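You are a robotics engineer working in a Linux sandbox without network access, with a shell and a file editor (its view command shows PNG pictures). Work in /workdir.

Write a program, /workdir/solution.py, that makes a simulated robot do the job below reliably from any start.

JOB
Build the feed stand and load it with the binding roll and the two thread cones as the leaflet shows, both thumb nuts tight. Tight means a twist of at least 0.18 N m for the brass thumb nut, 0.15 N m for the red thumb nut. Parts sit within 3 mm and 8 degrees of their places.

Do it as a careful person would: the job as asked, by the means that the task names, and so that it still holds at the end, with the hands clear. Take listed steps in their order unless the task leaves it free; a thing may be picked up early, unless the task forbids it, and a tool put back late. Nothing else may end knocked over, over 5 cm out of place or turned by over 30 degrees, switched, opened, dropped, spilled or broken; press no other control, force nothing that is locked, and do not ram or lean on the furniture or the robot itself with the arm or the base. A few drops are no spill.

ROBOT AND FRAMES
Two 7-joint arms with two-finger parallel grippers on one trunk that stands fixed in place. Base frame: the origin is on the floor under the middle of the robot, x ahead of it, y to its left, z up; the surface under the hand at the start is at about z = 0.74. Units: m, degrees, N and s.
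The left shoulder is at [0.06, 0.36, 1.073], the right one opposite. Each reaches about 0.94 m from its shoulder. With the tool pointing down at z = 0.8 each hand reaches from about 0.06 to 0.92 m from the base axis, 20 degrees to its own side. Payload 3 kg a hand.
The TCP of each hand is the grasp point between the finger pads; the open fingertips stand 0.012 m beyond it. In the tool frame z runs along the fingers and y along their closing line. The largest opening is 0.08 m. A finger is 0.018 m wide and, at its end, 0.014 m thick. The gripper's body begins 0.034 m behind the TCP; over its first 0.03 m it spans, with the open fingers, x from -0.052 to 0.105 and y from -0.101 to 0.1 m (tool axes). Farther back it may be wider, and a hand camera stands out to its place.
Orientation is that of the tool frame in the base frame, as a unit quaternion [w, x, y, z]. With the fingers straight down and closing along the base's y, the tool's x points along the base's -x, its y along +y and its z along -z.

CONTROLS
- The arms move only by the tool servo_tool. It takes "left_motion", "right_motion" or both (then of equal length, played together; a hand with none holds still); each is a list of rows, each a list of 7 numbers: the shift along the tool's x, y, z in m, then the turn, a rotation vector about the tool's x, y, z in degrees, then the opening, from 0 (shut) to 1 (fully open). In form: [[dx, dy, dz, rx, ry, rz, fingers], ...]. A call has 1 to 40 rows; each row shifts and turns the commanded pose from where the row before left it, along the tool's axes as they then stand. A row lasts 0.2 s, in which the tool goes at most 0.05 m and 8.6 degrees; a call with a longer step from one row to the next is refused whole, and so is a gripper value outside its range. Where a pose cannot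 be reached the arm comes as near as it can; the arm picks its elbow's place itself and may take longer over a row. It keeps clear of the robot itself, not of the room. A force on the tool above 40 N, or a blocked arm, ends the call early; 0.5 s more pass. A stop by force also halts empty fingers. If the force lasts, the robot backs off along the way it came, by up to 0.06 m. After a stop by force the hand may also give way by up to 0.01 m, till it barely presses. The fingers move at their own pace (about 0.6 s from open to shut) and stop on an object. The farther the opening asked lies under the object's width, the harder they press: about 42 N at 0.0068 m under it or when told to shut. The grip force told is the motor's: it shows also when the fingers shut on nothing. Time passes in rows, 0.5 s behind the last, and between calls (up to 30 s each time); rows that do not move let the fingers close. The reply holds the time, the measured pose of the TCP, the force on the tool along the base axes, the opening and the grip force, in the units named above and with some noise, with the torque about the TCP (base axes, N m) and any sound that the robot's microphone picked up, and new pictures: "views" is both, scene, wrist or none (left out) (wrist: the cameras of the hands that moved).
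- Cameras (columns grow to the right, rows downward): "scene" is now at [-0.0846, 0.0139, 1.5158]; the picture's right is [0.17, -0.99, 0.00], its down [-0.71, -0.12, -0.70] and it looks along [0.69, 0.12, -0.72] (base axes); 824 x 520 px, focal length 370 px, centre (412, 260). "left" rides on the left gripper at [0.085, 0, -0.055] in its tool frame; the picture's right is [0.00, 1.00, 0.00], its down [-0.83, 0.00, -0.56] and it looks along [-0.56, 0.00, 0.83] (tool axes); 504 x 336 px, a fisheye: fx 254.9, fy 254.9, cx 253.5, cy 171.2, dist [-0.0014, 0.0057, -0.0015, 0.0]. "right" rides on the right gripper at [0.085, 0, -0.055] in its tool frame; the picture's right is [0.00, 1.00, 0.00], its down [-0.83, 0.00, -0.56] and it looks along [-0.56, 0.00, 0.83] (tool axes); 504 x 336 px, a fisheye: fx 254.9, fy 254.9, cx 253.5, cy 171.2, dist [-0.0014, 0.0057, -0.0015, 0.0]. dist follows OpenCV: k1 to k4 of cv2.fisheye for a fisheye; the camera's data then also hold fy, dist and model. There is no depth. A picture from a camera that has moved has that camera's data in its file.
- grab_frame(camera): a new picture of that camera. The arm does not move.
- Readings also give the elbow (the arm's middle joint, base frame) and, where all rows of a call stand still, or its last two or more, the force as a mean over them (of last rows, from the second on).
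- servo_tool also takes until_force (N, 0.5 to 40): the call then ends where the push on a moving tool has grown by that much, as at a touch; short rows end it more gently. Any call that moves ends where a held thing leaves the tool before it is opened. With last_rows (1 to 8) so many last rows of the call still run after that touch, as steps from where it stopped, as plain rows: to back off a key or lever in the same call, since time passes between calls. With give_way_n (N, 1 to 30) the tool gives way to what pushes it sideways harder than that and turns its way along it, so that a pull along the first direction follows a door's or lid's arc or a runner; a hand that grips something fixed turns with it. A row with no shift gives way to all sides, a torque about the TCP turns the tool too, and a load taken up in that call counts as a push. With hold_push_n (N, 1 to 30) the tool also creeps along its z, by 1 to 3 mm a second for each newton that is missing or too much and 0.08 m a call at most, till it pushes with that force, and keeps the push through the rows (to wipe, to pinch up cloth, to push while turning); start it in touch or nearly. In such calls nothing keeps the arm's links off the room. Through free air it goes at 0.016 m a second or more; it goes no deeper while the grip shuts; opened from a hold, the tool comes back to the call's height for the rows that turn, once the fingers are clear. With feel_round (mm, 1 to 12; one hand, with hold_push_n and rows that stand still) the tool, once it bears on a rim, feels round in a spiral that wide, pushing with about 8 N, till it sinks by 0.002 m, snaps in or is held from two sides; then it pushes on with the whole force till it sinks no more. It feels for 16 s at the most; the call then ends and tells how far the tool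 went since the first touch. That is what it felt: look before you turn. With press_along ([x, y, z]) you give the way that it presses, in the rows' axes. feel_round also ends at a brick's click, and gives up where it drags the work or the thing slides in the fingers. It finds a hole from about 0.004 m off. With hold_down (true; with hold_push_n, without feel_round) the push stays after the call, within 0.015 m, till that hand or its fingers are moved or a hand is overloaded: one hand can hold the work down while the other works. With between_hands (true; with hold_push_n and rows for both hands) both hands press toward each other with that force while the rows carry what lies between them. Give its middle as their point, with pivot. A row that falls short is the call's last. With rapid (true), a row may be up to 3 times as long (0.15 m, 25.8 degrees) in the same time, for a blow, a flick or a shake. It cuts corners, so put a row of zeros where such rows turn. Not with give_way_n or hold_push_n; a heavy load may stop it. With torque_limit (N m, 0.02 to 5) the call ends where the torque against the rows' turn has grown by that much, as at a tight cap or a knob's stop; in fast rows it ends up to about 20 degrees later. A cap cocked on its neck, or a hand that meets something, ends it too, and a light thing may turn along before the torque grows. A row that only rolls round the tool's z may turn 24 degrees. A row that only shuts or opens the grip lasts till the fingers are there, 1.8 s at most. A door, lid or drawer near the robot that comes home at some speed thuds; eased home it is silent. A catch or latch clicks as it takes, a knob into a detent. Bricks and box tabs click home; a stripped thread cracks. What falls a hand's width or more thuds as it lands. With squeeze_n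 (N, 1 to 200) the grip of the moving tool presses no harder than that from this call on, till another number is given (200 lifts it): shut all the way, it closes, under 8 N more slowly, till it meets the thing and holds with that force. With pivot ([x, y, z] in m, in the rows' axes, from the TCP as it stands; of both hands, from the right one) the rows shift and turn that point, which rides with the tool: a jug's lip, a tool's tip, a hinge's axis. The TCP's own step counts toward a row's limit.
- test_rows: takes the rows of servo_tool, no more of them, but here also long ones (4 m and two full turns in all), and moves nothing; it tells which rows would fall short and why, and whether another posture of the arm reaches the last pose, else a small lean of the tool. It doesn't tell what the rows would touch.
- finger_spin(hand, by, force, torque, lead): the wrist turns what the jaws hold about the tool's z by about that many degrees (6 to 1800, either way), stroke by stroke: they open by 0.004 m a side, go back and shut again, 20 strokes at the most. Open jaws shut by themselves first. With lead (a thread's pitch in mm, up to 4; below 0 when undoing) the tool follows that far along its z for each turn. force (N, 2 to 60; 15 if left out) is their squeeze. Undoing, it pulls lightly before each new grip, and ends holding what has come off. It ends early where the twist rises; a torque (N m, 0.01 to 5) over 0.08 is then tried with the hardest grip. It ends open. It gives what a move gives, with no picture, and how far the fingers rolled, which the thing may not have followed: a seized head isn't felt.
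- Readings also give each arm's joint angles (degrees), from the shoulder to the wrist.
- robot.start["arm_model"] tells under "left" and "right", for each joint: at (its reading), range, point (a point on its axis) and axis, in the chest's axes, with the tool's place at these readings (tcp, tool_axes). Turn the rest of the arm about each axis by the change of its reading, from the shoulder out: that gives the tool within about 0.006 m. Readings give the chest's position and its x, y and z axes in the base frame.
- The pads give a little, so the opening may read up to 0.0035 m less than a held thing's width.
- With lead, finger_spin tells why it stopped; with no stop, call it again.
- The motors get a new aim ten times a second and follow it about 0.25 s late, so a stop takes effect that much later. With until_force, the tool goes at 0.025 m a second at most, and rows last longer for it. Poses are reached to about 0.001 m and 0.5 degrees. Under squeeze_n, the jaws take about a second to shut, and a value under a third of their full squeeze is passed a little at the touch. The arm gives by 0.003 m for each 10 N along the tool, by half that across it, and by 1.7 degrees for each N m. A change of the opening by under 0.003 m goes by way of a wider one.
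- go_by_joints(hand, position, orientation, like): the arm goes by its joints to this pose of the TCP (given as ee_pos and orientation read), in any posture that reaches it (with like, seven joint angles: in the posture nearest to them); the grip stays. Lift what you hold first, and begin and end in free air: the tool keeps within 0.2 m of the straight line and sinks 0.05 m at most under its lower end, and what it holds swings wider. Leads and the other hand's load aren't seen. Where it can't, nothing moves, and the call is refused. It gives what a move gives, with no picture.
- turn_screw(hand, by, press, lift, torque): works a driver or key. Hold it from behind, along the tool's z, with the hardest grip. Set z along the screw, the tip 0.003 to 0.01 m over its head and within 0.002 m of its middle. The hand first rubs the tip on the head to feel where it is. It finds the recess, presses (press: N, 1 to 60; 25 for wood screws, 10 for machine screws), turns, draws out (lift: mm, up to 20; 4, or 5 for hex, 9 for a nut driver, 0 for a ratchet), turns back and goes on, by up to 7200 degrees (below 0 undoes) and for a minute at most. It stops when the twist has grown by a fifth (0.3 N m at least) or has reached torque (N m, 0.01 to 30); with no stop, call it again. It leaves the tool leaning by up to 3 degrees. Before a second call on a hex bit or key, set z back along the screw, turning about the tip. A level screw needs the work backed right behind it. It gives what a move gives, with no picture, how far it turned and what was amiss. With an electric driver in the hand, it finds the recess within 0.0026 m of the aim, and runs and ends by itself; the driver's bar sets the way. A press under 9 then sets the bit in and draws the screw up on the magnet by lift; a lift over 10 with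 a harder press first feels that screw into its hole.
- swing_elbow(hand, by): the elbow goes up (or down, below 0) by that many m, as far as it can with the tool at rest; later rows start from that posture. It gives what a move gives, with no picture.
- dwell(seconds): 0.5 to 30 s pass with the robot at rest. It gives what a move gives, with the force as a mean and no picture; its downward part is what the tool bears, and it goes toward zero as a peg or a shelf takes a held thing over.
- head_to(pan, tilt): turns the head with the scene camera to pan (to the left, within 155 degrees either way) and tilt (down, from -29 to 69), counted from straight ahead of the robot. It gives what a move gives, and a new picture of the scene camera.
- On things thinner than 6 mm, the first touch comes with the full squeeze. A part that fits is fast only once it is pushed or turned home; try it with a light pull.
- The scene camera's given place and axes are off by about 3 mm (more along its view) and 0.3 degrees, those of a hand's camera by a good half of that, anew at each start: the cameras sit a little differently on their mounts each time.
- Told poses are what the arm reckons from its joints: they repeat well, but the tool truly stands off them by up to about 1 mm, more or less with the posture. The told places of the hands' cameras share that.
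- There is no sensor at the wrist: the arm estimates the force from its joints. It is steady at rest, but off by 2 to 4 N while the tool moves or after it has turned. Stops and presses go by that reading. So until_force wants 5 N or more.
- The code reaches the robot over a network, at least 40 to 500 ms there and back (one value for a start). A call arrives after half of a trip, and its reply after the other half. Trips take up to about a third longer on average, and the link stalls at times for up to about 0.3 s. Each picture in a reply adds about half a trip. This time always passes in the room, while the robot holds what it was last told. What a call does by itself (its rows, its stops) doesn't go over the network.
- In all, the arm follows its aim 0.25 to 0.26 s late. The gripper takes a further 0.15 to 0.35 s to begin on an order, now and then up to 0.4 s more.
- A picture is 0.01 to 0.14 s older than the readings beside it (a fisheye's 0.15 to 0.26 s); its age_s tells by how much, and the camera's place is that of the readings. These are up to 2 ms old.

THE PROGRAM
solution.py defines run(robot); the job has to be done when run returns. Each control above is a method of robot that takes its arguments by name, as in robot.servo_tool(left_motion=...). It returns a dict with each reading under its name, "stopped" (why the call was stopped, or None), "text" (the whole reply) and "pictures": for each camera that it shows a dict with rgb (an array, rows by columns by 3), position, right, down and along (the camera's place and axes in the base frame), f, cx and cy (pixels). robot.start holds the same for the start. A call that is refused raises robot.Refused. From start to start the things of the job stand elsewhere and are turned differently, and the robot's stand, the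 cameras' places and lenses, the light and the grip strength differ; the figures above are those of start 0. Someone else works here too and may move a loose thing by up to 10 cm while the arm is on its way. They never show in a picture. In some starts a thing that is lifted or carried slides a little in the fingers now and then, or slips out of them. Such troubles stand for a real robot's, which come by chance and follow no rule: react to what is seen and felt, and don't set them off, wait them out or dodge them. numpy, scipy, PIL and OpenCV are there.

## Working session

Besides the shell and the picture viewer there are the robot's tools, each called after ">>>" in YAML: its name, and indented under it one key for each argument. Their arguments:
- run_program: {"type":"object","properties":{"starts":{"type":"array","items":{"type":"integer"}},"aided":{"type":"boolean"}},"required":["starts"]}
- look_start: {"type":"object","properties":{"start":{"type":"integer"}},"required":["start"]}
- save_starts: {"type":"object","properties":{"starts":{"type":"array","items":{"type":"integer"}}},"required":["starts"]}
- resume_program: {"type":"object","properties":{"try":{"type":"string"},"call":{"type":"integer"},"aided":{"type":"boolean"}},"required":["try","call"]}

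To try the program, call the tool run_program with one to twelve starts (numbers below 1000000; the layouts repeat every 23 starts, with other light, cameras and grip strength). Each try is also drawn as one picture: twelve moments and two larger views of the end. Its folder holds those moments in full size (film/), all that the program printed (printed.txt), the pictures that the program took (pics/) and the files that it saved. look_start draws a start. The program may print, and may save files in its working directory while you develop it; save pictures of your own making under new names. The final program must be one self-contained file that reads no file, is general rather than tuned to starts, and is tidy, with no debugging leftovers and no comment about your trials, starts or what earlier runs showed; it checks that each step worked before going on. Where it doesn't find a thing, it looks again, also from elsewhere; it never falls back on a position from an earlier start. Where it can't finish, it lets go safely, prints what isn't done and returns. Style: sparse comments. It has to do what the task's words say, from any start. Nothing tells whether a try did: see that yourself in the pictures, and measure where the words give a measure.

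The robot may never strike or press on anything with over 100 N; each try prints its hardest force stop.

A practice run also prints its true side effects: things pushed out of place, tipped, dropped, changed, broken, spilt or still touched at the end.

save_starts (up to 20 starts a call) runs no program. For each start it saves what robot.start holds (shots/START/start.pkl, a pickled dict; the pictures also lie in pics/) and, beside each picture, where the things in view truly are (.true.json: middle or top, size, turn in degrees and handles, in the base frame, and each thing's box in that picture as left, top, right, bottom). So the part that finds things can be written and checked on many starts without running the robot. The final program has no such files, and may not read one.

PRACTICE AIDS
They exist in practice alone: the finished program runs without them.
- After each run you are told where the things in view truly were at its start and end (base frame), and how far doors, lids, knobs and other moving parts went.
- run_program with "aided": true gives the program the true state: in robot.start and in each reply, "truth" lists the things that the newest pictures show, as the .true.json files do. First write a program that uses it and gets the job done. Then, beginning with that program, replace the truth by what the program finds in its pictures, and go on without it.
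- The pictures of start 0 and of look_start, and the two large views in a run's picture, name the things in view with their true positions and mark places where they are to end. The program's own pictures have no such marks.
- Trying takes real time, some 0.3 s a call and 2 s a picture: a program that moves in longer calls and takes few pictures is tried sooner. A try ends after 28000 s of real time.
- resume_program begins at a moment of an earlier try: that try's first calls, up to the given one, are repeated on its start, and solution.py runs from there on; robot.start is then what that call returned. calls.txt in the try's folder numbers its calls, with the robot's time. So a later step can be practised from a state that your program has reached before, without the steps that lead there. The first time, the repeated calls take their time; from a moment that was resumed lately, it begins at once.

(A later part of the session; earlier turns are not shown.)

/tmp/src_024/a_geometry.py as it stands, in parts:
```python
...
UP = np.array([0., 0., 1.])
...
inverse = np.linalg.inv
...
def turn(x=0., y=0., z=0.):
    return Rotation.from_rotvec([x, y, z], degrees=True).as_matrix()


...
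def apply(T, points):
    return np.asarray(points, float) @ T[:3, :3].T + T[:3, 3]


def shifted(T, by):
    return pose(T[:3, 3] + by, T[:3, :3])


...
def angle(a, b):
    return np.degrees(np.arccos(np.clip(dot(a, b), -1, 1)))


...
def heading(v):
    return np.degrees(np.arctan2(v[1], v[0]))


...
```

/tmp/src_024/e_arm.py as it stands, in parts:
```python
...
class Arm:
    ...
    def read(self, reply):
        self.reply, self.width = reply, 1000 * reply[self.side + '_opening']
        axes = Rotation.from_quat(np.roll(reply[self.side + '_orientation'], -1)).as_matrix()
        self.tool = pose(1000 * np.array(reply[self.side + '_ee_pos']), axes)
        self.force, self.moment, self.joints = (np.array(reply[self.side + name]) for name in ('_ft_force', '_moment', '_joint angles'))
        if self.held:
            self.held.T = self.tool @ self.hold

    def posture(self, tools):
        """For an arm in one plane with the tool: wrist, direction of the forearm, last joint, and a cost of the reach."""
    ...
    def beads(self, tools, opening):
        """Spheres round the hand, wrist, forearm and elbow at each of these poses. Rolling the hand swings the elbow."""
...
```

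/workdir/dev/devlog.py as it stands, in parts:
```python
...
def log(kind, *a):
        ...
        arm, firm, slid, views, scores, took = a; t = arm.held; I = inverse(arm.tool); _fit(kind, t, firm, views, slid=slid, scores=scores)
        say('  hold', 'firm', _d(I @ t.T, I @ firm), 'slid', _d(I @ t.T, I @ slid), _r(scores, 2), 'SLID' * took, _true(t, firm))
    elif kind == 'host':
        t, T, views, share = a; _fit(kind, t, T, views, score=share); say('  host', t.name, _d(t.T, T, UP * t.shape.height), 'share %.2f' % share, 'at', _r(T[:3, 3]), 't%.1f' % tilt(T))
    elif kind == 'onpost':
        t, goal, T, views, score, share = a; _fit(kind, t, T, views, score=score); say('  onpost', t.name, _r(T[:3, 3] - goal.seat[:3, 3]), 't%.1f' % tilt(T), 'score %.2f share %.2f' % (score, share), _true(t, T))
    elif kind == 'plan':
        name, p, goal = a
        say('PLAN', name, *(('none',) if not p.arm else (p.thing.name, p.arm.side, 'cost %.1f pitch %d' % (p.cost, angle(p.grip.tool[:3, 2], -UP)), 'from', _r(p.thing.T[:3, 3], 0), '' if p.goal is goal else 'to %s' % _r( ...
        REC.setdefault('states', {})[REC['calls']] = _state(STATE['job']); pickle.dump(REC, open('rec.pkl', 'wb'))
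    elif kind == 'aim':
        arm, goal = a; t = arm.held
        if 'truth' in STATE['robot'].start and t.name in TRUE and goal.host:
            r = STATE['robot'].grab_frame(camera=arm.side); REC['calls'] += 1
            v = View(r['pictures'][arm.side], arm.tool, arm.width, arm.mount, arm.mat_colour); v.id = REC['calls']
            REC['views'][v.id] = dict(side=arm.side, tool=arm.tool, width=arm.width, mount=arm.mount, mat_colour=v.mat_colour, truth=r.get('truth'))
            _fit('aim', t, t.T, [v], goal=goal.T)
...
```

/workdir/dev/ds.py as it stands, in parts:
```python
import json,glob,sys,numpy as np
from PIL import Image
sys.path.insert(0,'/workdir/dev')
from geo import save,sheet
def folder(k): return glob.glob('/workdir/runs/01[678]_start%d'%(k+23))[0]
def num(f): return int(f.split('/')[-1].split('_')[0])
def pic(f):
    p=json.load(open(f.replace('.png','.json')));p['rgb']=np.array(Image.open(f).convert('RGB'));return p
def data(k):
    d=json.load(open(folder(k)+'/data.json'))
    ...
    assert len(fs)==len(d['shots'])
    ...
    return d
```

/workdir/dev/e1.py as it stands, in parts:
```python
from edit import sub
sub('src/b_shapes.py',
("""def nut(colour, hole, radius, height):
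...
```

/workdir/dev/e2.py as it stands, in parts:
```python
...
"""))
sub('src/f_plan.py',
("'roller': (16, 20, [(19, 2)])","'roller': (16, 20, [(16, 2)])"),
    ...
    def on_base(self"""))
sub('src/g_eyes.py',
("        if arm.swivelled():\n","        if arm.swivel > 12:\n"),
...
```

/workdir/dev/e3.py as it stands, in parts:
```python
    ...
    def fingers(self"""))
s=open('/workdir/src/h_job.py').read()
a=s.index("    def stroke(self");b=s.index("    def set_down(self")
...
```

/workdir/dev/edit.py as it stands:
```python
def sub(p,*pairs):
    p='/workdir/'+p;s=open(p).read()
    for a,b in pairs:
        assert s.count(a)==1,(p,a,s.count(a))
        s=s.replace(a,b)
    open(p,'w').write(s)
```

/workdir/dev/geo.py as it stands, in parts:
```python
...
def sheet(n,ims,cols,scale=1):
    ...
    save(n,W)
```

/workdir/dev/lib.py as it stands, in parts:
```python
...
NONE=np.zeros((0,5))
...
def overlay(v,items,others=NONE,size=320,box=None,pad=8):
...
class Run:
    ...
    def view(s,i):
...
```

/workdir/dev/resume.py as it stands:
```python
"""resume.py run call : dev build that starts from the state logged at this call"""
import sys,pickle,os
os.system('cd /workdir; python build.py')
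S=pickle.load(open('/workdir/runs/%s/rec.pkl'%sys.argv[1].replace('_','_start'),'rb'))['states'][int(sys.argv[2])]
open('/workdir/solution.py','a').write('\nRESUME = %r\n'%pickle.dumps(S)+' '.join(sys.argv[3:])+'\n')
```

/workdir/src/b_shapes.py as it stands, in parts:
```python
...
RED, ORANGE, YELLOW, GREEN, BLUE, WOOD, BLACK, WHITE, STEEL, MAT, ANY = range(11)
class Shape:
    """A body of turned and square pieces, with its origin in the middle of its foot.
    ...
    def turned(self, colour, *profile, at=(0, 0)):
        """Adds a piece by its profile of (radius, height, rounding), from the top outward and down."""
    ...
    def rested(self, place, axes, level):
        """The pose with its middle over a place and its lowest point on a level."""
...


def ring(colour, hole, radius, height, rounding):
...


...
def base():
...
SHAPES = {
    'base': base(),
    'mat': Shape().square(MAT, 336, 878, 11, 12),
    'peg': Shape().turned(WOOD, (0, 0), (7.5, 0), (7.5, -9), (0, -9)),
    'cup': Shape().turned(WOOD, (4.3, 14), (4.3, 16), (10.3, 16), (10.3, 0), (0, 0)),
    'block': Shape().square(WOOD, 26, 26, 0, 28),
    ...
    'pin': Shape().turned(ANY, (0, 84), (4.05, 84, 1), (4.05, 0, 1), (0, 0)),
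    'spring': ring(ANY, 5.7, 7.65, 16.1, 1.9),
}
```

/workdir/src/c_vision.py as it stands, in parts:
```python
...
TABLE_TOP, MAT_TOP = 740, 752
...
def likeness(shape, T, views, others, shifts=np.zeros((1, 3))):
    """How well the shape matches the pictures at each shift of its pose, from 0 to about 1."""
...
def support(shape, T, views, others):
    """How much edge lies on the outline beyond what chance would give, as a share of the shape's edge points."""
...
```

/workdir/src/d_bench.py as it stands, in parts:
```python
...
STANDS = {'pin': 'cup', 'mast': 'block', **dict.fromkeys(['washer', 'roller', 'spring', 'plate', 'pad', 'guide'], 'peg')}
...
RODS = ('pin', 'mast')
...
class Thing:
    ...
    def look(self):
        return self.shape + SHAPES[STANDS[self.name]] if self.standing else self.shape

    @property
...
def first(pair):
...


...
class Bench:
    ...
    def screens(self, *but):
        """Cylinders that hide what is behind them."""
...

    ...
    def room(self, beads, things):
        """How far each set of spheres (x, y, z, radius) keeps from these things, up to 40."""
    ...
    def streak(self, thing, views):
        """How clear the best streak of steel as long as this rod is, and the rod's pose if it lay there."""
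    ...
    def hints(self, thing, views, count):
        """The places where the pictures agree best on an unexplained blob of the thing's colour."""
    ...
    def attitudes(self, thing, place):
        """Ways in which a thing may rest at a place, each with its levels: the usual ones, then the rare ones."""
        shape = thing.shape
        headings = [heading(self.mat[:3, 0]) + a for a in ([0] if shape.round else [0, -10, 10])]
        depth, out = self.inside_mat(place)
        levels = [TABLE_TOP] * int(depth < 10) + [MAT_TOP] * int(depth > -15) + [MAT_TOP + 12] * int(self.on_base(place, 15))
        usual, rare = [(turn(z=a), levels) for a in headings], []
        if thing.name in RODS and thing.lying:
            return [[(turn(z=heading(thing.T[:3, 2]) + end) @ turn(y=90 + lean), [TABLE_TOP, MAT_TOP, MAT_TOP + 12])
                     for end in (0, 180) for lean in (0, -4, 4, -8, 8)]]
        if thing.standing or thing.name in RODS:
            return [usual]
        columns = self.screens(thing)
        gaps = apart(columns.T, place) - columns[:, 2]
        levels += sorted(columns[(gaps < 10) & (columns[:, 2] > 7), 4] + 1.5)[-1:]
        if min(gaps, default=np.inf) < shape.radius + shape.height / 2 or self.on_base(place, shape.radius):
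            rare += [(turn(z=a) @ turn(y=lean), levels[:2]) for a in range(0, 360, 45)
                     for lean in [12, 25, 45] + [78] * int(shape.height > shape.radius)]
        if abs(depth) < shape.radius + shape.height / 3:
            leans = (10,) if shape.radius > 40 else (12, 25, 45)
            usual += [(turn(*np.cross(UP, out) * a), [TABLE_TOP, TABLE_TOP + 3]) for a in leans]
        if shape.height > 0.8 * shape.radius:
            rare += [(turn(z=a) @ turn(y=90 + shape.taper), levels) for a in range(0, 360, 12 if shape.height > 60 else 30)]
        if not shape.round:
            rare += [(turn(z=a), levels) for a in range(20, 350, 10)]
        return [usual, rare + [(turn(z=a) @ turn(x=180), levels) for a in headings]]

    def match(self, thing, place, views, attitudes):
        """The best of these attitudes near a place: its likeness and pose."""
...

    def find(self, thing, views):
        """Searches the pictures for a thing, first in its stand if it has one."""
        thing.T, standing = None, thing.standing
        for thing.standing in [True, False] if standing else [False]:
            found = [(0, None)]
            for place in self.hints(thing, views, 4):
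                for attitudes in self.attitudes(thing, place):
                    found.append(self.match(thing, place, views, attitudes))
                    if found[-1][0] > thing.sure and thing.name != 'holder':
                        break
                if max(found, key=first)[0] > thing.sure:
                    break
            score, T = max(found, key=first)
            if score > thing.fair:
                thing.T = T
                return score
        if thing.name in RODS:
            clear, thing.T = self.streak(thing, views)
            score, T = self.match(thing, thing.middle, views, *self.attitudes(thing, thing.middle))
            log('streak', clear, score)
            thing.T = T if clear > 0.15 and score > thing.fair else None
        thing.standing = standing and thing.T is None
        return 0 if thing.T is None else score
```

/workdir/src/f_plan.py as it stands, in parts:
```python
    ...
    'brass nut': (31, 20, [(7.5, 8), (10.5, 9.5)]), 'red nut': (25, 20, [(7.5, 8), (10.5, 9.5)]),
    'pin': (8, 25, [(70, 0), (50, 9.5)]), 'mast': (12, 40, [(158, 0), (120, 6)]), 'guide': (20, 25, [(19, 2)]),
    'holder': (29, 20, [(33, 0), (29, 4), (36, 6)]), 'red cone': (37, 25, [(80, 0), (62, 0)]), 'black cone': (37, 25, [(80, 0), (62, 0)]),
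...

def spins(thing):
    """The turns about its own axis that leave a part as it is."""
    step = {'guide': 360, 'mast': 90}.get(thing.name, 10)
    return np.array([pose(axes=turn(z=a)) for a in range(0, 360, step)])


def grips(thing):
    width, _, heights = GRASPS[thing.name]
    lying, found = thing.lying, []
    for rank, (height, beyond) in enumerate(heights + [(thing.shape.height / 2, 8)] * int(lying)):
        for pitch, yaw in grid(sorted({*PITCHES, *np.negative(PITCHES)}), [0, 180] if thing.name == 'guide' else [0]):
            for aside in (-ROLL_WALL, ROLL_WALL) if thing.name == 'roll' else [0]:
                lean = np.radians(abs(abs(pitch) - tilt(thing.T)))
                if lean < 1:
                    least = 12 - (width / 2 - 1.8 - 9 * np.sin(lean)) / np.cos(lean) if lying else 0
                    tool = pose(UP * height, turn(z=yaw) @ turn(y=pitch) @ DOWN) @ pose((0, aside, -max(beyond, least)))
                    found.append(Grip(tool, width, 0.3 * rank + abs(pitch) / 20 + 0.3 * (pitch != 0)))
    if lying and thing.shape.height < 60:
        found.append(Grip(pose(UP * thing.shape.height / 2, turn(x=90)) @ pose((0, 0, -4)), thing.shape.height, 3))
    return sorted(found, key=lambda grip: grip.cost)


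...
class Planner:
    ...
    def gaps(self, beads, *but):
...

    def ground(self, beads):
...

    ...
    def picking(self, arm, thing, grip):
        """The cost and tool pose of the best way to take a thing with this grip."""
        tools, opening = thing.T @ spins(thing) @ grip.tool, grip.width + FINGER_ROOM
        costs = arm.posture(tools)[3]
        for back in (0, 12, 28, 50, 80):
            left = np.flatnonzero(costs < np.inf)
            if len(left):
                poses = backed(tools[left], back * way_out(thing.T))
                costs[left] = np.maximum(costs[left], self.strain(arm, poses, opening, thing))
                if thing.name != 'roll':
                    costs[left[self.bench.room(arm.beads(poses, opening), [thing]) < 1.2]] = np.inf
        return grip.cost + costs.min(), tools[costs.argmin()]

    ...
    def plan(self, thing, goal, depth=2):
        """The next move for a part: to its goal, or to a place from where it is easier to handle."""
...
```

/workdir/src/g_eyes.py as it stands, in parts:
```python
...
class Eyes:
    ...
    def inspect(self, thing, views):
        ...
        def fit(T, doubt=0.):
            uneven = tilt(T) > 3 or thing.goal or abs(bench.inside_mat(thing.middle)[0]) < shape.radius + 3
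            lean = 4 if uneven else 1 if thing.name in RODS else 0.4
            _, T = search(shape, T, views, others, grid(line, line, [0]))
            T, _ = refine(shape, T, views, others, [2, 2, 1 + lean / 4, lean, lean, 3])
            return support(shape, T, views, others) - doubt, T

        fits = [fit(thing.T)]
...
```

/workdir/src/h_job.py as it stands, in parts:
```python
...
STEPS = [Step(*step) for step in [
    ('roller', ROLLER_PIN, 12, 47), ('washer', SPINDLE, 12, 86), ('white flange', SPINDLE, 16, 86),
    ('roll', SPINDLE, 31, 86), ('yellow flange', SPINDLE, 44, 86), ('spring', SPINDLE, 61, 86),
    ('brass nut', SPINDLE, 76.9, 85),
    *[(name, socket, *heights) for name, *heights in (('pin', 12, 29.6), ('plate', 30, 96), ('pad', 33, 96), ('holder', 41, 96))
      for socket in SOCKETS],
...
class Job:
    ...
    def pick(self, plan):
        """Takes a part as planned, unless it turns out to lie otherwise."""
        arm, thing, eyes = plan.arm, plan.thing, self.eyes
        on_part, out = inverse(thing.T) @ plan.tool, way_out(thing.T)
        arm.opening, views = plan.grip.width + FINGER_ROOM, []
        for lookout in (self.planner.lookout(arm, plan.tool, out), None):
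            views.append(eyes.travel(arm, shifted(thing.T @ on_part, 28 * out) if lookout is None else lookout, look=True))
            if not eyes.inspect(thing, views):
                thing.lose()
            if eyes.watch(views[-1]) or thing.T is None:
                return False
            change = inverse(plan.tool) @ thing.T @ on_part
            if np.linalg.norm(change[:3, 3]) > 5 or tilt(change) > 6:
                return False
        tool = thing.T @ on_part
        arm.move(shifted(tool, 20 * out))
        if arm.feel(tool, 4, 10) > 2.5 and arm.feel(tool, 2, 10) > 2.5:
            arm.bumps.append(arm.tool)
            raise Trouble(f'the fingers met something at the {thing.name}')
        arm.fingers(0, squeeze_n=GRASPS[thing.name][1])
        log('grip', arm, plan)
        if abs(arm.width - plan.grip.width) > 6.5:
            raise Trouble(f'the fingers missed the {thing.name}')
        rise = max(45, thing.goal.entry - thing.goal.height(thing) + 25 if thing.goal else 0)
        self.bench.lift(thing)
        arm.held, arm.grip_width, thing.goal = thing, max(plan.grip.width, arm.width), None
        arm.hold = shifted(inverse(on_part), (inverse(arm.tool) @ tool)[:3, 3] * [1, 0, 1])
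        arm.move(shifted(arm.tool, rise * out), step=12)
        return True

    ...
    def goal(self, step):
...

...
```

```bash
cd /workdir/dev; head -8 ../runs/025_start4/log.txt | cut -c1-150; cat >> lib.py <<'E'
def job_of(n,call=None):
    S=Run(n).rec['states'];S=S[call if call is not None else max(S)];job=Job(Fake);b=job.bench
    b.base.T,b.mat,b.stands=S['base'],S['mat'],[Thing(*s) for s in S['stands']]
    for t,(T,st,se,k,last) in sorted(zip(b.parts,S['parts']),key=lambda x:-1 if x[1][3] is None else x[1][3]):
        t.T,t.standing,t.last=T,st,last;t.goal=None if k is None else job.goal(STEPS[k]);t.seated=se
    return job
def part(job,name,k=0): return [p for p in job.bench.parts if p.name==name][k]
E
cat > t62.py <<'E'
from lib import *
r=Run('025_4');job=job_of('025_4');m=part(job,'mast');m.T=r.rec['end'][10][1]
job.bench.find(m,[r.view(i) for i in sorted(r.rec['views'])[-3:]]);print(m.middle,m.T[:3,2],m.T[:3,0]);P=job.planner;arm=job.arms[1]
for g in grips(m):
    c,tool=P.picking(arm,m,g);h=apply(g.tool,[0,0,0])
    tools=m.T@spins(m)@g.tool;be=arm.beads(tools,23);k=np.argmin(tools[:,2,2])
    if tools[k,2,2]<0 and np.isfinite(arm.posture(tools)[3][k]): print('pitch %d'%(angle(g.tool[:3,2],-UP)),h.round(),'c %.1f'%c,'post %.1f gaps %.1f ground %.1f self %.1f'%(arm.posture(tools)[3][k],P.gaps(be,m)[k],P.ground(be)[k],job.bench.room(be,[m])[k]))
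E
python t62.py | head -50
```

```text
   5   994   onpost mast [-0.6, -0.3, 28.0] t0.7 score 0.23 share 0.22 
   5   994 streak 0.3080445923188754 0.6787718915852173
   5   994 found mast 0.68 [733.0, -60.7, 765.3] t95 False
   5   994 PLAN mast none
   5   994 TROUBLE there is no way to take the mast
  10  1014   onpost mast [-0.1, 0.5, 10.8] t0.2 score 0.24 share 0.27 
  10  1014 streak 0.33886999802925766 0.6395121525551597
  10  1014 found mast 0.64 [820.4, -206.7, 757.3] t94 False
[ 780.87615533 -130.64122793  840.93882012] [0.00205804 0.00297136 0.99999347] [ 0.99733733  0.07289099 -0.00226916]
pitch 0 [  0.   0. 158.] c 0.2 post 0.0 gaps 40.0 ground 140.8 self 5.5
pitch 0 [  0.   0. 126.] c inf post 0.0 gaps 40.0 ground 111.2 self -8.3
pitch 9 [  0.   0. 158.] c 0.8 post 0.0 gaps 40.0 ground 143.7 self 5.5
pitch 9 [  0.   0. 158.] c 1.0 post 0.5 gaps 40.0 ground 143.7 self 5.5
pitch 9 [ -1.   0. 126.] c inf post 0.0 gaps 40.0 ground 111.6 self -6.8
pitch 9 [  1.   0. 126.] c inf post 0.5 gaps 40.0 ground 111.6 self -6.8
pitch 17 [  0.   0. 158.] c 1.3 post 0.1 gaps 40.0 ground 143.1 self 5.5
pitch 17 [  0.   0. 158.] c 1.6 post 0.5 gaps 40.0 ground 143.1 self 5.5
pitch 17 [ -2.   0. 126.] c inf post 0.1 gaps 40.0 ground 110.8 self -6.6
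pitch 17 [  2.   0. 126.] c inf post 0.5 gaps 40.0 ground 110.8 self -6.6
pitch 25 [  0.   0. 158.] c 1.9 post 0.3 gaps 40.0 ground 142.8 self 5.5
pitch 25 [  0.   0. 158.] c 2.7 post 0.7 gaps 40.0 ground 142.8 self 5.5
pitch 25 [ -3.   0. 125.] c inf post 0.3 gaps 40.0 ground 110.2 self -3.0
pitch 25 [  3.   0. 125.] c inf post 0.7 gaps 40.0 ground 110.2 self -3.4
pitch 32 [  0.   0. 158.] c 2.4 post 0.4 gaps 40.0 ground 136.6 self 5.5
pitch 39 [  0.   0. 158.] c 2.8 post 0.6 gaps 40.0 ground 125.3 self 5.5
pitch 32 [ -3.   0. 125.] c inf post 0.4 gaps 40.0 ground 103.6 self 1.0
pitch 32 [  3.   0. 125.] c inf post 0.9 gaps 40.0 ground 109.7 self -4.1
pitch 45 [  0.   0. 158.] c 3.3 post 0.7 gaps 40.0 ground 114.2 self 5.6
pitch 39 [ -4.   0. 125.] c 3.1 post 0.6 gaps 40.0 ground 92.0 self 1.3
pitch 45 [ -4.   0. 124.] c 3.6 post 0.7 gaps 40.0 ground 80.4 self 3.9
pitch 52 [  0.   0. 158.] c 3.9 post 0.9 gaps 40.0 ground 99.9 self 5.5
pitch 52 [ -5.   0. 124.] c 4.2 post 1.0 gaps 40.0 ground 65.5 self 5.5
```

```bash
cd /workdir/dev; python - <<'E'
s=open('t62.py').read()
s=s.replace("job.bench.find(m,[r.view(i) for i in sorted(r.rec['views'])[-3:]]);","m.T=r.rec['states'][10]['parts'][9][0];")
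s=s.replace("r=Run('025_4');","r=Run('025_4');print(sorted(r.rec['states'])[:5]);")
open('t62.py','w').write(s)
E
python t62.py | head -60; grep "found mast" ../runs/025_start4/log.txt | cut -c1-80 | head
```

```text
[5, 10, 21, 27, 40]
   5   994 found mast 0.68 [733.0, -60.7, 765.3] t95 False
  10  1014 found mast 0.64 [820.4, -206.7, 757.3] t94 False
  15  1036 found mast 0.36 [780.7, -132.2, 751.9] t0 False
  21  1056 found mast 0.66 [821.5, -208.2, 755.7] t94 False
  27  1075 found mast 0.68 [818.6, -206.3, 740.6] t88 False
  32  1094 found mast 0.37 [780.3, -131.5, 751.6] t0 False
  40  1116 found mast 0.68 [820.3, -206.3, 755.3] t92 False
  47  1136 found mast 0.37 [780.9, -133.1, 751.1] t0 False
  54  1156 found mast 0.65 [732.6, -55.4, 756.4] t95 False
  61  1176 found mast 0.67 [820.3, -210.2, 741.2] t84 FalseTraceback (most recent call last):
  File "/workdir/dev/t62.py", line 3, in <module>
    m.T=r.rec['states'][10]['parts'][9][0];print(m.middle,m.T[:3,2],m.T[:3,0]);P=job.planner;arm=job.arms[1]
                                                 ^^^^^^^^
  File "/workdir/src/d_bench.py", line 42, in middle
    return apply(self.T, UP * self.shape.height / 2)
  File "/workdir/src/a_geometry.py", line 27, in apply
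    return np.asarray(points, float) @ T[:3, :3].T + T[:3, 3]
                                       ~^^^^^^^^
TypeError: 'NoneType' object is not subscriptable
```

```bash
cd /workdir/dev; python - <<'E'
from edit import sub
sub('src/b_shapes.py',("""    'spring': ring(ANY""","""    'lying mast': Shape().turned(STEEL, (0, 168), (6.8, 168), (6.8, 0), (0, 0)).turned(ANY, (0, 180.5), (3, 180.5, 1), (3, 168)),
    'lying pin': Shape().turned(STEEL, (0, 84), (4.05, 84, 1), (4.05, 0, 1), (0, 0)),
    'spring': ring(ANY"""))
sub('src/d_bench.py',("""        return self.shape + SHAPES[STANDS[self.name]] if self.standing else self.shape
""","""        if self.name in RODS and self.lying:
            return SHAPES['lying ' + self.name]
        return self.shape + SHAPES[STANDS[self.name]] if self.standing else self.shape
"""))
E
cat > t63.py <<'E'
from lib import *
r=Run('025_4');job=job_of('025_4');m=part(job,'mast');b=job.bench;ids=sorted(r.rec['views']);ims=[]
for k in range(0,18,3):
    vs=[r.view(i) for i in ids[k:k+3]];m.T=None
    c,m.T=b.streak(m,vs);ways=b.attitudes(m,m.middle)[0];out=[]
    for w in (ways[:5],ways[5:]):
        s,T=b.match(m,m.middle,vs,w);out.append((s,T))
        print(k,'clear %.2f score %.3f sup %.3f'%(c,s,support(m.look,T,vs,b.screens(m))),apply(T,UP*90).round(1),T[:3,2].round(2),'stud',np.round([likeness(Shape().turned(ANY,(0,180.5),(3,180.5,1),(3,168)),T,vs,NONE)[0]],2))
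    if k==0: ims=[overlay(v,[(m.look,T)],b.screens(m),400) for s,T in out for v in vs]
sheet('show',ims,3)
E
python t63.py | head -30
```

```text
0 clear 0.31 score 0.546 sup 0.214 [ 775.6 -134.5  747.6] [-0.52  0.85  0.02] stud [0.64]
0 clear 0.31 score 0.536 sup 0.207 [ 778.3 -137.6  756.7] [ 0.5  -0.87 -0.03] stud [0.35]
3 clear 0.34 score 0.558 sup 0.222 [ 775.  -128.2  747.5] [-0.5   0.86 -0.  ] stud [0.54]
3 clear 0.34 score 0.563 sup 0.193 [ 777.3 -132.6  749.4] [ 0.51 -0.86 -0.07] stud [0.48]
6 clear 0.32 score 0.556 sup 0.206 [ 776.5 -130.7  747. ] [-0.5   0.86 -0.01] stud [0.61]
6 clear 0.32 score 0.536 sup 0.202 [ 776.1 -130.4  747.4] [ 0.51 -0.86  0.02] stud [0.49]
9 clear 0.15 score 0.644 sup 0.178 [ 767.7 -144.9  753.5] [-0.47  0.88  0.07] stud [0.33]
9 clear 0.15 score 0.551 sup 0.183 [ 777.7 -132.6  765.4] [ 0.51 -0.86 -0.06] stud [0.56]
12 clear 0.34 score 0.597 sup 0.171 [ 776.  -128.1  745.7] [-0.48  0.87 -0.05] stud [0.7]
12 clear 0.34 score 0.546 sup 0.144 [ 777.4 -140.1  760.6] [ 0.51 -0.86 -0.02] stud [0.26]
15 clear 0.32 score 0.568 sup 0.228 [ 774.9 -128.6  747.5] [-0.51  0.86  0.  ] stud [0.57]
15 clear 0.32 score 0.584 sup 0.193 [ 780.9 -139.4  744.9] [ 0.5  -0.86 -0.02] stud [0.42]
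```

View /workdir/pics/show.png

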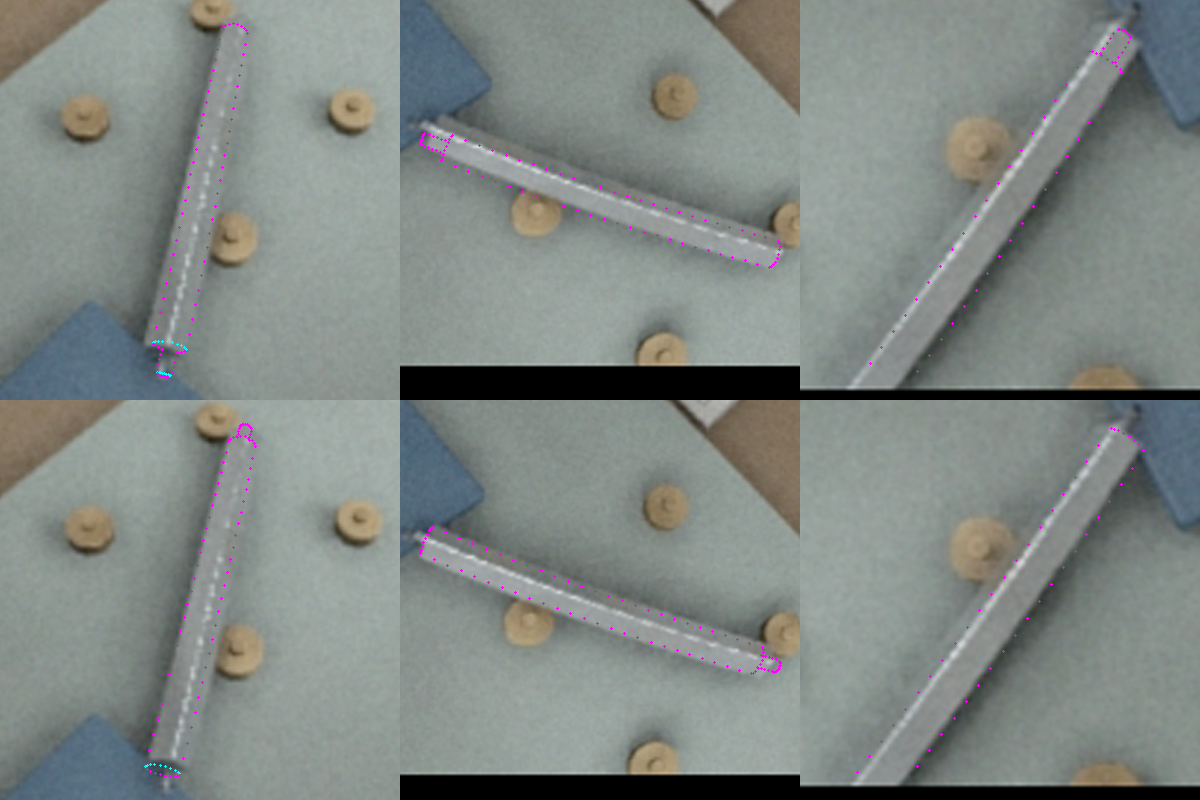

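```bash
cd /workdir/dev; python - <<'E'
from edit import sub
sub('src/b_shapes.py',("""    'lying mast': Shape().turned(STEEL, (0, 168), (6.8, 168), (6.8, 0), (0, 0)).turned(ANY, (0, 180.5), (3, 180.5, 1), (3, 168)),
    'lying pin': Shape().turned(STEEL, (0, 84), (4.05, 84, 1), (4.05, 0, 1), (0, 0)),
""",""))
sub('src/d_bench.py',("""        if self.name in RODS and self.lying:
            return SHAPES['lying ' + self.name]
""",""),
("""            return [[(turn(z=heading(thing.T[:3, 2]) + end) @ turn(y=90 + lean), [TABLE_TOP, MAT_TOP, MAT_TOP + 12])
                     for end in (0, 180) for lean in (0, -4, 4, -8, 8)]]
""","""            return [[(turn(z=heading(thing.T[:3, 2]) + end) @ turn(y=90 + lean) @ turn(z=roll), levels + [levels[-1] + 5])
                     for lean in (0, -4, 4, -8, 8) for roll in ([0] if shape.round else [0, 30, 60])] for end in (0, 180)]
"""))
s=open('t63.py').read()
s=s.replace("ways=b.attitudes(m,m.middle)[0]","ways=b.attitudes(m,m.middle)").replace("(ways[:5],ways[5:])","ways").replace("T[:3,2].round(2),","T[:3,2].round(2),'roll %.0f'%(np.degrees(np.arctan2(T[2,1],T[2,0]))%90),")
open('t63.py','w').write(s)
s=open('t62.py').read()
s=s.replace("m.T=r.rec['states'][10]['parts'][9][0];","m.T=m.shape.rested([772,-130],turn(z=120.5)@turn(y=89),756);")
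open('t62.py','w').write(s)
E
python t63.py | head -30; python t62.py | head -70
```

```text
0 clear 0.31 score 0.699 sup 0.218 [ 771.3 -129.2  764.6] [-0.5   0.86  0.02] roll 36 stud [0.54]
0 clear 0.31 score 0.671 sup 0.137 [ 778.4 -137.5  757.1] [ 0.5  -0.86 -0.04] roll 4 stud [0.34]
3 clear 0.34 score 0.749 sup 0.201 [ 771.7 -129.4  764.1] [-0.5   0.86  0.02] roll 37 stud [0.53]
3 clear 0.34 score 0.687 sup 0.258 [ 777.7 -139.6  763.7] [ 0.5  -0.86 -0.04] roll 31 stud [0.22]
6 clear 0.32 score 0.730 sup 0.214 [ 771.8 -129.9  764.2] [-0.5   0.86  0.02] roll 37 stud [0.5]
6 clear 0.32 score 0.697 sup 0.177 [ 777.8 -140.2  764.3] [ 0.5  -0.86  0.  ] roll 54 stud [0.2]
9 clear 0.15 score 0.664 sup 0.071 [ 790.4 -132.6  760. ] [-0.56  0.83  0.03] roll 0 stud [0.29]
9 clear 0.15 score 0.765 sup 0.101 [ 793.2 -136.9  759.9] [ 0.53 -0.85 -0.02] roll 59 stud [0.86]
12 clear 0.34 score 0.762 sup 0.148 [ 771.6 -129.8  763.6] [-0.49  0.87 -0.03] roll 35 stud [0.69]
12 clear 0.34 score 0.733 sup 0.134 [ 777.4 -139.8  763. ] [ 0.51 -0.86 -0.06] roll 54 stud [0.28]
15 clear 0.32 score 0.742 sup 0.208 [ 772.  -130.   764.1] [-0.5   0.86  0.01] roll 37 stud [0.55]
15 clear 0.32 score 0.719 sup 0.263 [ 778.  -140.2  763.8] [ 0.51 -0.86 -0.05] roll 30 stud [0.3]
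[5, 10, 21, 27, 40]
[ 772.         -130.          763.57416585] [-0.50746106  0.86149793  0.01745241] [-0.00885777  0.0150375  -0.9998477 ]
pitch 39 [-10.   0. 171.] c inf post 0.9 gaps -34.2 ground -2.5 self 5.5
pitch 45 [-11.   0. 169.] c inf post 0.7 gaps -44.0 ground -2.5 self 5.5
pitch 39 [-10.   0. 133.] c inf post 0.9 gaps -55.4 ground 0.1 self 5.5
pitch 45 [-11.   0. 131.] c inf post 0.7 gaps -50.9 ground 7.5 self 5.5
pitch 39 [-10.   0. 103.] c inf post 0.9 gaps -40.9 ground -0.5 self -4.3
pitch 52 [-11.   0. 166.] c inf post 0.5 gaps -46.1 ground -2.5 self 5.5
pitch 45 [-11.   0. 101.] c inf post 0.7 gaps -27.6 ground 6.9 self 1.8
pitch 52 [-11.   0. 128.] c inf post 0.5 gaps -33.8 ground 8.9 self 5.5
pitch 61 [-10.   0. 164.] c inf post 0.3 gaps -35.6 ground -2.5 self 5.5
pitch 61 [ 10.   0. 164.] c inf post 0.8 gaps -35.6 ground -2.5 self 5.5
pitch 52 [-11.   0.  98.] c inf post 0.5 gaps -12.8 ground 8.4 self 5.5
pitch 61 [-10.   0. 126.] c inf post 0.3 gaps -11.7 ground 8.8 self 5.5
pitch 61 [ 10.   0. 126.] c inf post 0.7 gaps -14.5 ground 1.2 self 5.5
pitch 70 [-10.   0. 162.] c inf post 0.1 gaps -20.1 ground -2.5 self 5.5
pitch 70 [ 10.   0. 162.] c inf post 0.5 gaps -20.1 ground -2.5 self 5.5
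pitch 61 [-10.   0.  96.] c inf post 0.3 gaps -4.8 ground 8.2 self 5.5
pitch 61 [10.  0. 96.] c inf post 0.7 gaps -13.4 ground 0.6 self 5.5
pitch 70 [-10.   0. 124.] c inf post 0.1 gaps 1.6 ground 8.6 self 5.5
pitch 70 [ 10.   0. 124.] c inf post 0.4 gaps -14.5 ground 8.6 self 5.5
pitch 77 [ -9.   0. 160.] c inf post 0.0 gaps -7.1 ground -2.5 self 5.5
pitch 77 [  9.   0. 160.] c inf post 0.3 gaps -14.5 ground -2.5 self 5.5
pitch 70 [-10.   0.  94.] c 6.2 post 0.1 gaps 4.8 ground 8.1 self 5.5
pitch 70 [10.  0. 94.] c inf post 0.4 gaps -5.3 ground 8.1 self 5.5
pitch 77 [ -9.   0. 122.] c inf post 0.0 gaps 0.5 ground 8.4 self 5.5
pitch 77 [  9.   0. 122.] c inf post 0.3 gaps -14.5 ground 8.4 self 5.5
pitch 77 [-9.  0. 92.] c 6.4 post 0.0 gaps 4.9 ground 7.8 self 5.5
pitch 77 [ 9.  0. 92.] c 7.5 post 0.3 gaps 3.4 ground 7.8 self 5.5
pitch 89 [ -8.   0. 158.] c inf post 0.0 gaps 7.9 ground -2.5 self 5.6
pitch 89 [  8.   0. 158.] c inf post 0.3 gaps -14.5 ground -2.5 self 5.6
pitch 89 [ -8.   0. 120.] c inf post 0.0 gaps -1.5 ground 7.9 self 5.6
pitch 89 [  8.   0. 120.] c inf post 0.3 gaps -6.6 ground 7.9 self 5.6
pitch 100 [ -9.   0. 156.] c inf post 0.0 gaps 19.7 ground -1.6 self 5.5
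pitch 100 [  9.   0. 156.] c inf post 0.2 gaps -14.5 ground -1.6 self 5.5
pitch 89 [-8.  0. 90.] c 7.1 post 0.0 gaps 4.8 ground 7.5 self 5.6
pitch 89 [ 8.  0. 90.] c 7.4 post 0.2 gaps 4.8 ground 7.5 self 5.6
pitch 100 [ -9.   0. 118.] c inf post 0.0 gaps -1.1 ground 8.3 self 5.5
pitch 100 [  9.   0. 118.] c inf post 0.2 gaps -1.1 ground 8.3 self 5.5
pitch 110 [-10.   0. 154.] c inf post 0.1 gaps 28.8 ground -0.4 self 5.5
pitch 110 [ 10.   0. 154.] c inf post 0.3 gaps -11.0 ground -0.4 self 5.5
pitch 100 [-9.  0. 89.] c 7.3 post 0.0 gaps 5.6 ground 7.8 self 5.5
pitch 100 [ 9.  0. 89.] c 7.5 post 0.2 gaps 5.6 ground 7.8 self 5.5
pitch 110 [-10.   0. 116.] c inf post 0.2 gaps -0.8 ground 8.6 self 5.5
pitch 110 [ 10.   0. 116.] c inf post 0.4 gaps -0.8 ground 8.6 self 5.5
pitch 117 [-11.   0. 153.] c inf post 0.4 gaps 27.1 ground 0.6 self -2.9
pitch 117 [ 11.   0. 153.] c inf post 0.6 gaps -0.0 ground 0.6 self 5.5
pitch 110 [-10.   0.  87.] c 7.5 post 0.5 gaps 7.6 ground 8.1 self 5.5
pitch 110 [10.  0. 87.] c 7.7 post 0.6 gaps 7.6 ground 8.1 self 5.5
pitch 117 [-11.   0. 115.] c inf post 0.6 gaps -0.6 ground 8.8 self -2.9
pitch 117 [ 11.   0. 115.] c inf post 0.8 gaps -0.6 ground 8.8 self 5.5
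pitch 123 [-11.   0. 151.] c inf post 0.7 gaps 25.0 ground -0.6 self -12.8
pitch 123 [ 11.   0. 151.] c 9.6 post 1.0 gaps 12.7 ground 1.7 self 5.5
pitch 117 [-11.   0.  85.] c 9.2 post 0.9 gaps 5.0 ground 8.3 self 5.5
pitch 117 [11.  0. 85.] c 8.0 post 1.0 gaps 9.3 ground 8.3 self 5.5
pitch 123 [-11.   0. 113.] c inf post 1.0 gaps -4.6 ground -1.3 self -12.8
pitch 123 [ 11.   0. 113.] c inf post 1.3 gaps -0.5 ground 8.9 self 5.5
pitch 135 [-11.   0. 147.] c inf post 1.4 gaps 9.3 ground -14.5 self -12.5
pitch 135 [ 11.   0. 147.] c 8.7 post 1.7 gaps 20.6 ground 3.7 self 2.0
pitch 123 [-11.   0.  83.] c inf post 1.3 gaps -2.9 ground -1.8 self -1.2
pitch 123 [11.  0. 83.] c 8.6 post 1.5 gaps 11.3 ground 8.4 self 5.5
```

```bash
cd /workdir/dev; python - <<'E'
from edit import sub
import re
s=open('/workdir/src/d_bench.py').read()
i=s.index("    def find(self, thing, views):")
s=s[:i]+'''    def sightings(self, thing, views):
        """Likeness and pose of what may be the thing, the likelier first."""
        if thing.name in RODS and not thing.standing:
            clear, thing.T = self.streak(thing, views)
            found = [self.match(thing, thing.middle, views, ways) for ways in self.attitudes(thing, thing.middle) if clear > 0.2]
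            log('streak', clear, [f[0] for f in found])
            thing.T = None
            yield max(found, key=first, default=(0, None))
        for place in self.hints(thing, views, 4):
            found = []
            for attitudes in self.attitudes(thing, place):
                found.append(self.match(thing, place, views, attitudes))
                if found[-1][0] > thing.sure and thing.name != 'holder':
                    break
            yield max(found, key=first)

    def find(self, thing, views):
        """Searches the pictures for a thing, first in its stand if it has one."""
        thing.T, standing = None, thing.standing
        for thing.standing in [True, False] if standing else [False]:
            found = [(0, None)]
            for sighting in self.sightings(thing, views):
                found.append(sighting)
                if sighting[0] > thing.sure:
                    break
            score, T = max(found, key=first)
            if score > thing.fair:
                thing.T = T
                return score
        thing.standing = standing
        return 0
'''
open('/workdir/src/d_bench.py','w').write(s)
sub('src/f_plan.py',
('''def spins(thing):
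    """The turns about its own axis that leave a part as it is."""
    step = {'guide': 360, 'mast': 90}.get(thing.name, 10)''','''def spins(thing, rolls=False):
    """The turns about its own axis that leave a part as it is, or that the fingers undo if it rolls."""
    step = {'guide': 360, 'mast': 10 if rolls else 90}.get(thing.name, 10)'''),
("thing.T @ spins(thing) @ grip.tool","thing.T @ spins(thing, thing.lying) @ grip.tool"),
("if lean < 1:","if lean < 1 and not (lying and height > thing.shape.height / 2 + 40):"),
("(120, 6)","(115, 6)"))
sub('src/h_job.py',("arm.hold = shifted(inverse(on_part),","arm.hold = shifted(inverse(plan.grip.tool),"))
sub('src/g_eyes.py',("""            return support(shape, T, views, others) - doubt, T
""","""            return (likeness(shape, T, views, others)[0] if thing.name in RODS else support(shape, T, views, others)) - doubt, T
"""))
E
python resume.py 024_4 432
```

```text
1853 lines
```

>>> resume_program:
  try: "024_start4"
  call: 432
  aided: true

```text
start 4: the program ran to its end; ended at 1233 s after 116 calls; force stops 0; side effects: none; picture: runs/026_start4/film.png
truly, at the start (base frame, m): red felt washer middle [0.72, 0.342, 0.763], turned -90.0 degrees; white reel flange middle [0.8, 0.472, 0.759], turned -90.0 degrees; small binding roll middle [0.82, 0.348, 0.764], turned -90.0 degrees; yellow reel flange middle [0.63, 0.522, 0.76], turned 142.0 degrees; brake spring middle [0.653, 0.372, 0.769], turned -90.0 degrees; green guide roller middle [0.593, 0.345, 0.776], turned -90.0 degrees; spool pin middle [0.593, -0.105, 0.794], turned -90.0 degrees; spool plate middle [0.835, -0.118, 0.765], turned -90.0 degrees; orange foam pad middle [0.747, -0.118, 0.765], turned -90.0 degrees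; cone holder middle [0.928, -0.145, 0.76], turned 105.0 degrees; small black thread cone middle [0.661, -0.359, 0.785], turned 105.0 degrees; spool pin middle [0.593, -0.157, 0.794], turned -90.0 degrees; spool plate middle [0.835, -0.206, 0.765], turned -90.0 degrees; orange foam pad middle [0.747, -0.206, 0.765], turned -90.0 degrees; cone holder middle [0.563, -0.209, 0.772], turned 61.0 degrees; small red thread cone middle [0.761, -0.359, 0.785], turned 80.0 degrees
truly, at the end (base frame, m): white reel flange middle [0.694, 0.21, 0.775], turned 160.0 degrees; small binding roll middle [0.694, 0.211, 0.783], turned 180.0 degrees; yellow reel flange middle [0.694, 0.211, 0.804], turned 143.0 degrees; brake spring middle [0.694, 0.211, 0.821], turned 130.0 degrees; green guide roller middle [0.638, 0.14, 0.779], turned 89.0 degrees; spool plate middle [0.677, -0.01, 0.786], turned 60.0 degrees; orange foam pad middle [0.676, 0.088, 0.789], turned 0.0 degrees; cone holder middle [0.677, -0.009, 0.813], turned 16.0 degrees; small black thread cone middle [0.674, 0.089, 0.838], turned -75.0 degrees; spool pin middle [0.677, -0.009, 0.806], turned -90.0 degrees; spool plate middle [0.676, 0.088, 0.786], turned 50.0 degrees; orange foam pad middle [0.677, -0.009, 0.789], turned 61.0 degrees; small red thread cone middle [0.678, -0.01, 0.838], turned 80.0 degrees; square mast middle [0.741, 0.04, 0.854], turned -91.0 degrees; thread guide arm middle [0.71, 0.041, 0.925], turned -91.0 degrees; brass thumb nut middle [0.694, 0.211, 0.836], turned 98.0 degrees
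truly, parts that move: door lever turns from 0 (shut) to 40 (open) degrees: -0 at the start, -0 to -0 on the way, -0 at the end
The feed stand is built and loaded, and both thumb nuts are tight.
```

```bash
cd /workdir; grep -v "host base\|stroke" runs/026_start4/log.txt | cut -c1-170 | head -60
```

```text
   5   996   onpost mast [-0.4, 0.5, 0.6] t0.1 score 0.56 share 0.76 
   5   996 PLAN guide guide left cost 1.7 pitch 17 from [863.0, 232.0, 763.0] 
   7  1006   inspect guide [0.1, 0.5, 0.1] [1.9, -1.0, -0.3] score 0.65 share 0.13 
   8  1009   inspect guide [0.1, 0.1, 0.8] [-0.8, -0.5, 0.3] score 0.71 share 0.12 
  11  1014   grip w 19.7 (20.0) F [0.6, 1.7, 1.0] 21.6
  13  1019   hold firm [0.2, 0.0, -0.1] [-0.0, 0.1, 0.0] slid [2.7, 0.2, -1.6] [-0.1, 0.3, 0.0] [0.06, 0.09]  
  13  1019   host mast [-0.2, 0.0, -0.0] [-0.0, -0.1, -0.2] share 0.75 at [740.6, 40.5, 765.1] t0.1
  15  1023   entry left 0.4 F [-0.4, 1.5, 0.5] z 947.4 
  17  1025   down left 1.6 F [1.5, 2.1, 3.8] z 936.0 
  20  1030   onpost guide [0.3, -0.1, 0.6] t0.2 score 0.68 share 0.76 
  20  1030 PLAN red nut red nut left cost 0.4 pitch 0 from [555.0, -125.0, 753.0] 
  21  1034   inspect red nut [1.2, 0.3, -0.1] [0.0, 0.3, -0.0] score 0.87 share 0.18 
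  22  1038   inspect red nut [0.0, -0.1, -0.5] [0.3, -0.2, 0.0] score 0.90 share 0.17 
  25  1042   grip w 24.8 (25.0) F [-0.9, 0.4, -1.2] 17.9
  27  1047   hold firm [-0.1, 0.1, 0.0] [0.0, -0.1, 0.0] slid [-0.4, 0.1, 0.3] [0.1, -0.4, -0.0] [0.16, 0.16]  
  27  1047   host mast [0.2, -0.8, -0.0] [0.3, 0.0, 0.1] share 0.71 at [740.4, 40.7, 764.9] t0.2
  29  1051   touch left 0.7 F [-0.6, 0.7, 1.7] z 959.1 
  45  1084   host mast [0.7, -0.2, -0.0] [0.1, 0.2, -0.1] share 0.74 at [740.5, 40.6, 764.9] t0.3
  45  1084   onpost red nut [-0.5, 0.1, 4.1] t0.3 score 0.82 share 0.68 
  61  1117   host mast [-0.3, 0.4, 0.0] [-0.1, -0.1, -0.1] share 0.80 at [740.4, 40.9, 764.8] t0.1
  61  1117   onpost red nut [-0.1, -0.2, 2.1] t0.1 score 0.84 share 0.67 
  72  1144   host mast [0.2, -0.1, -0.0] [0.0, 0.1, -0.0] share 0.79 at [740.5, 40.9, 764.8] t0.2
  72  1144   onpost red nut [-0.3, -0.1, 0.6] t0.3 score 0.84 share 0.66 
  83  1171   host mast [1.3, 0.6, -0.0] [-0.2, 0.4, -0.1] share 0.75 at [740.4, 40.7, 764.9] t0.6
  83  1171   onpost red nut [-0.7, -0.1, -1.0] t0.3 score 0.83 share 0.62 
  94  1197   host mast [0.1, 0.4, -0.0] [-0.1, 0.0, -0.1] share 0.72 at [740.5, 40.7, 765.0] t0.6
  94  1197   onpost red nut [-0.9, -0.2, -1.1] t0.3 score 0.84 share 0.58 
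 102  1210 twist [0.23, 0.33, 0.28, 0.29, 0.29] [-0.68  0.26 -0.11]
 111  1224 twist [0.29, 0.19, 0.26, 0.14, 0.31] [-0.87  0.15 -0.07]
 113  1227   host mast [-0.0, 0.3, -0.0] [-0.1, -0.0, -0.1] share 0.82 at [740.7, 41.0, 764.9] t0.7
 113  1227   onpost red nut [-0.6, -0.3, -1.3] t0.4 score 0.84 share 0.54 
```

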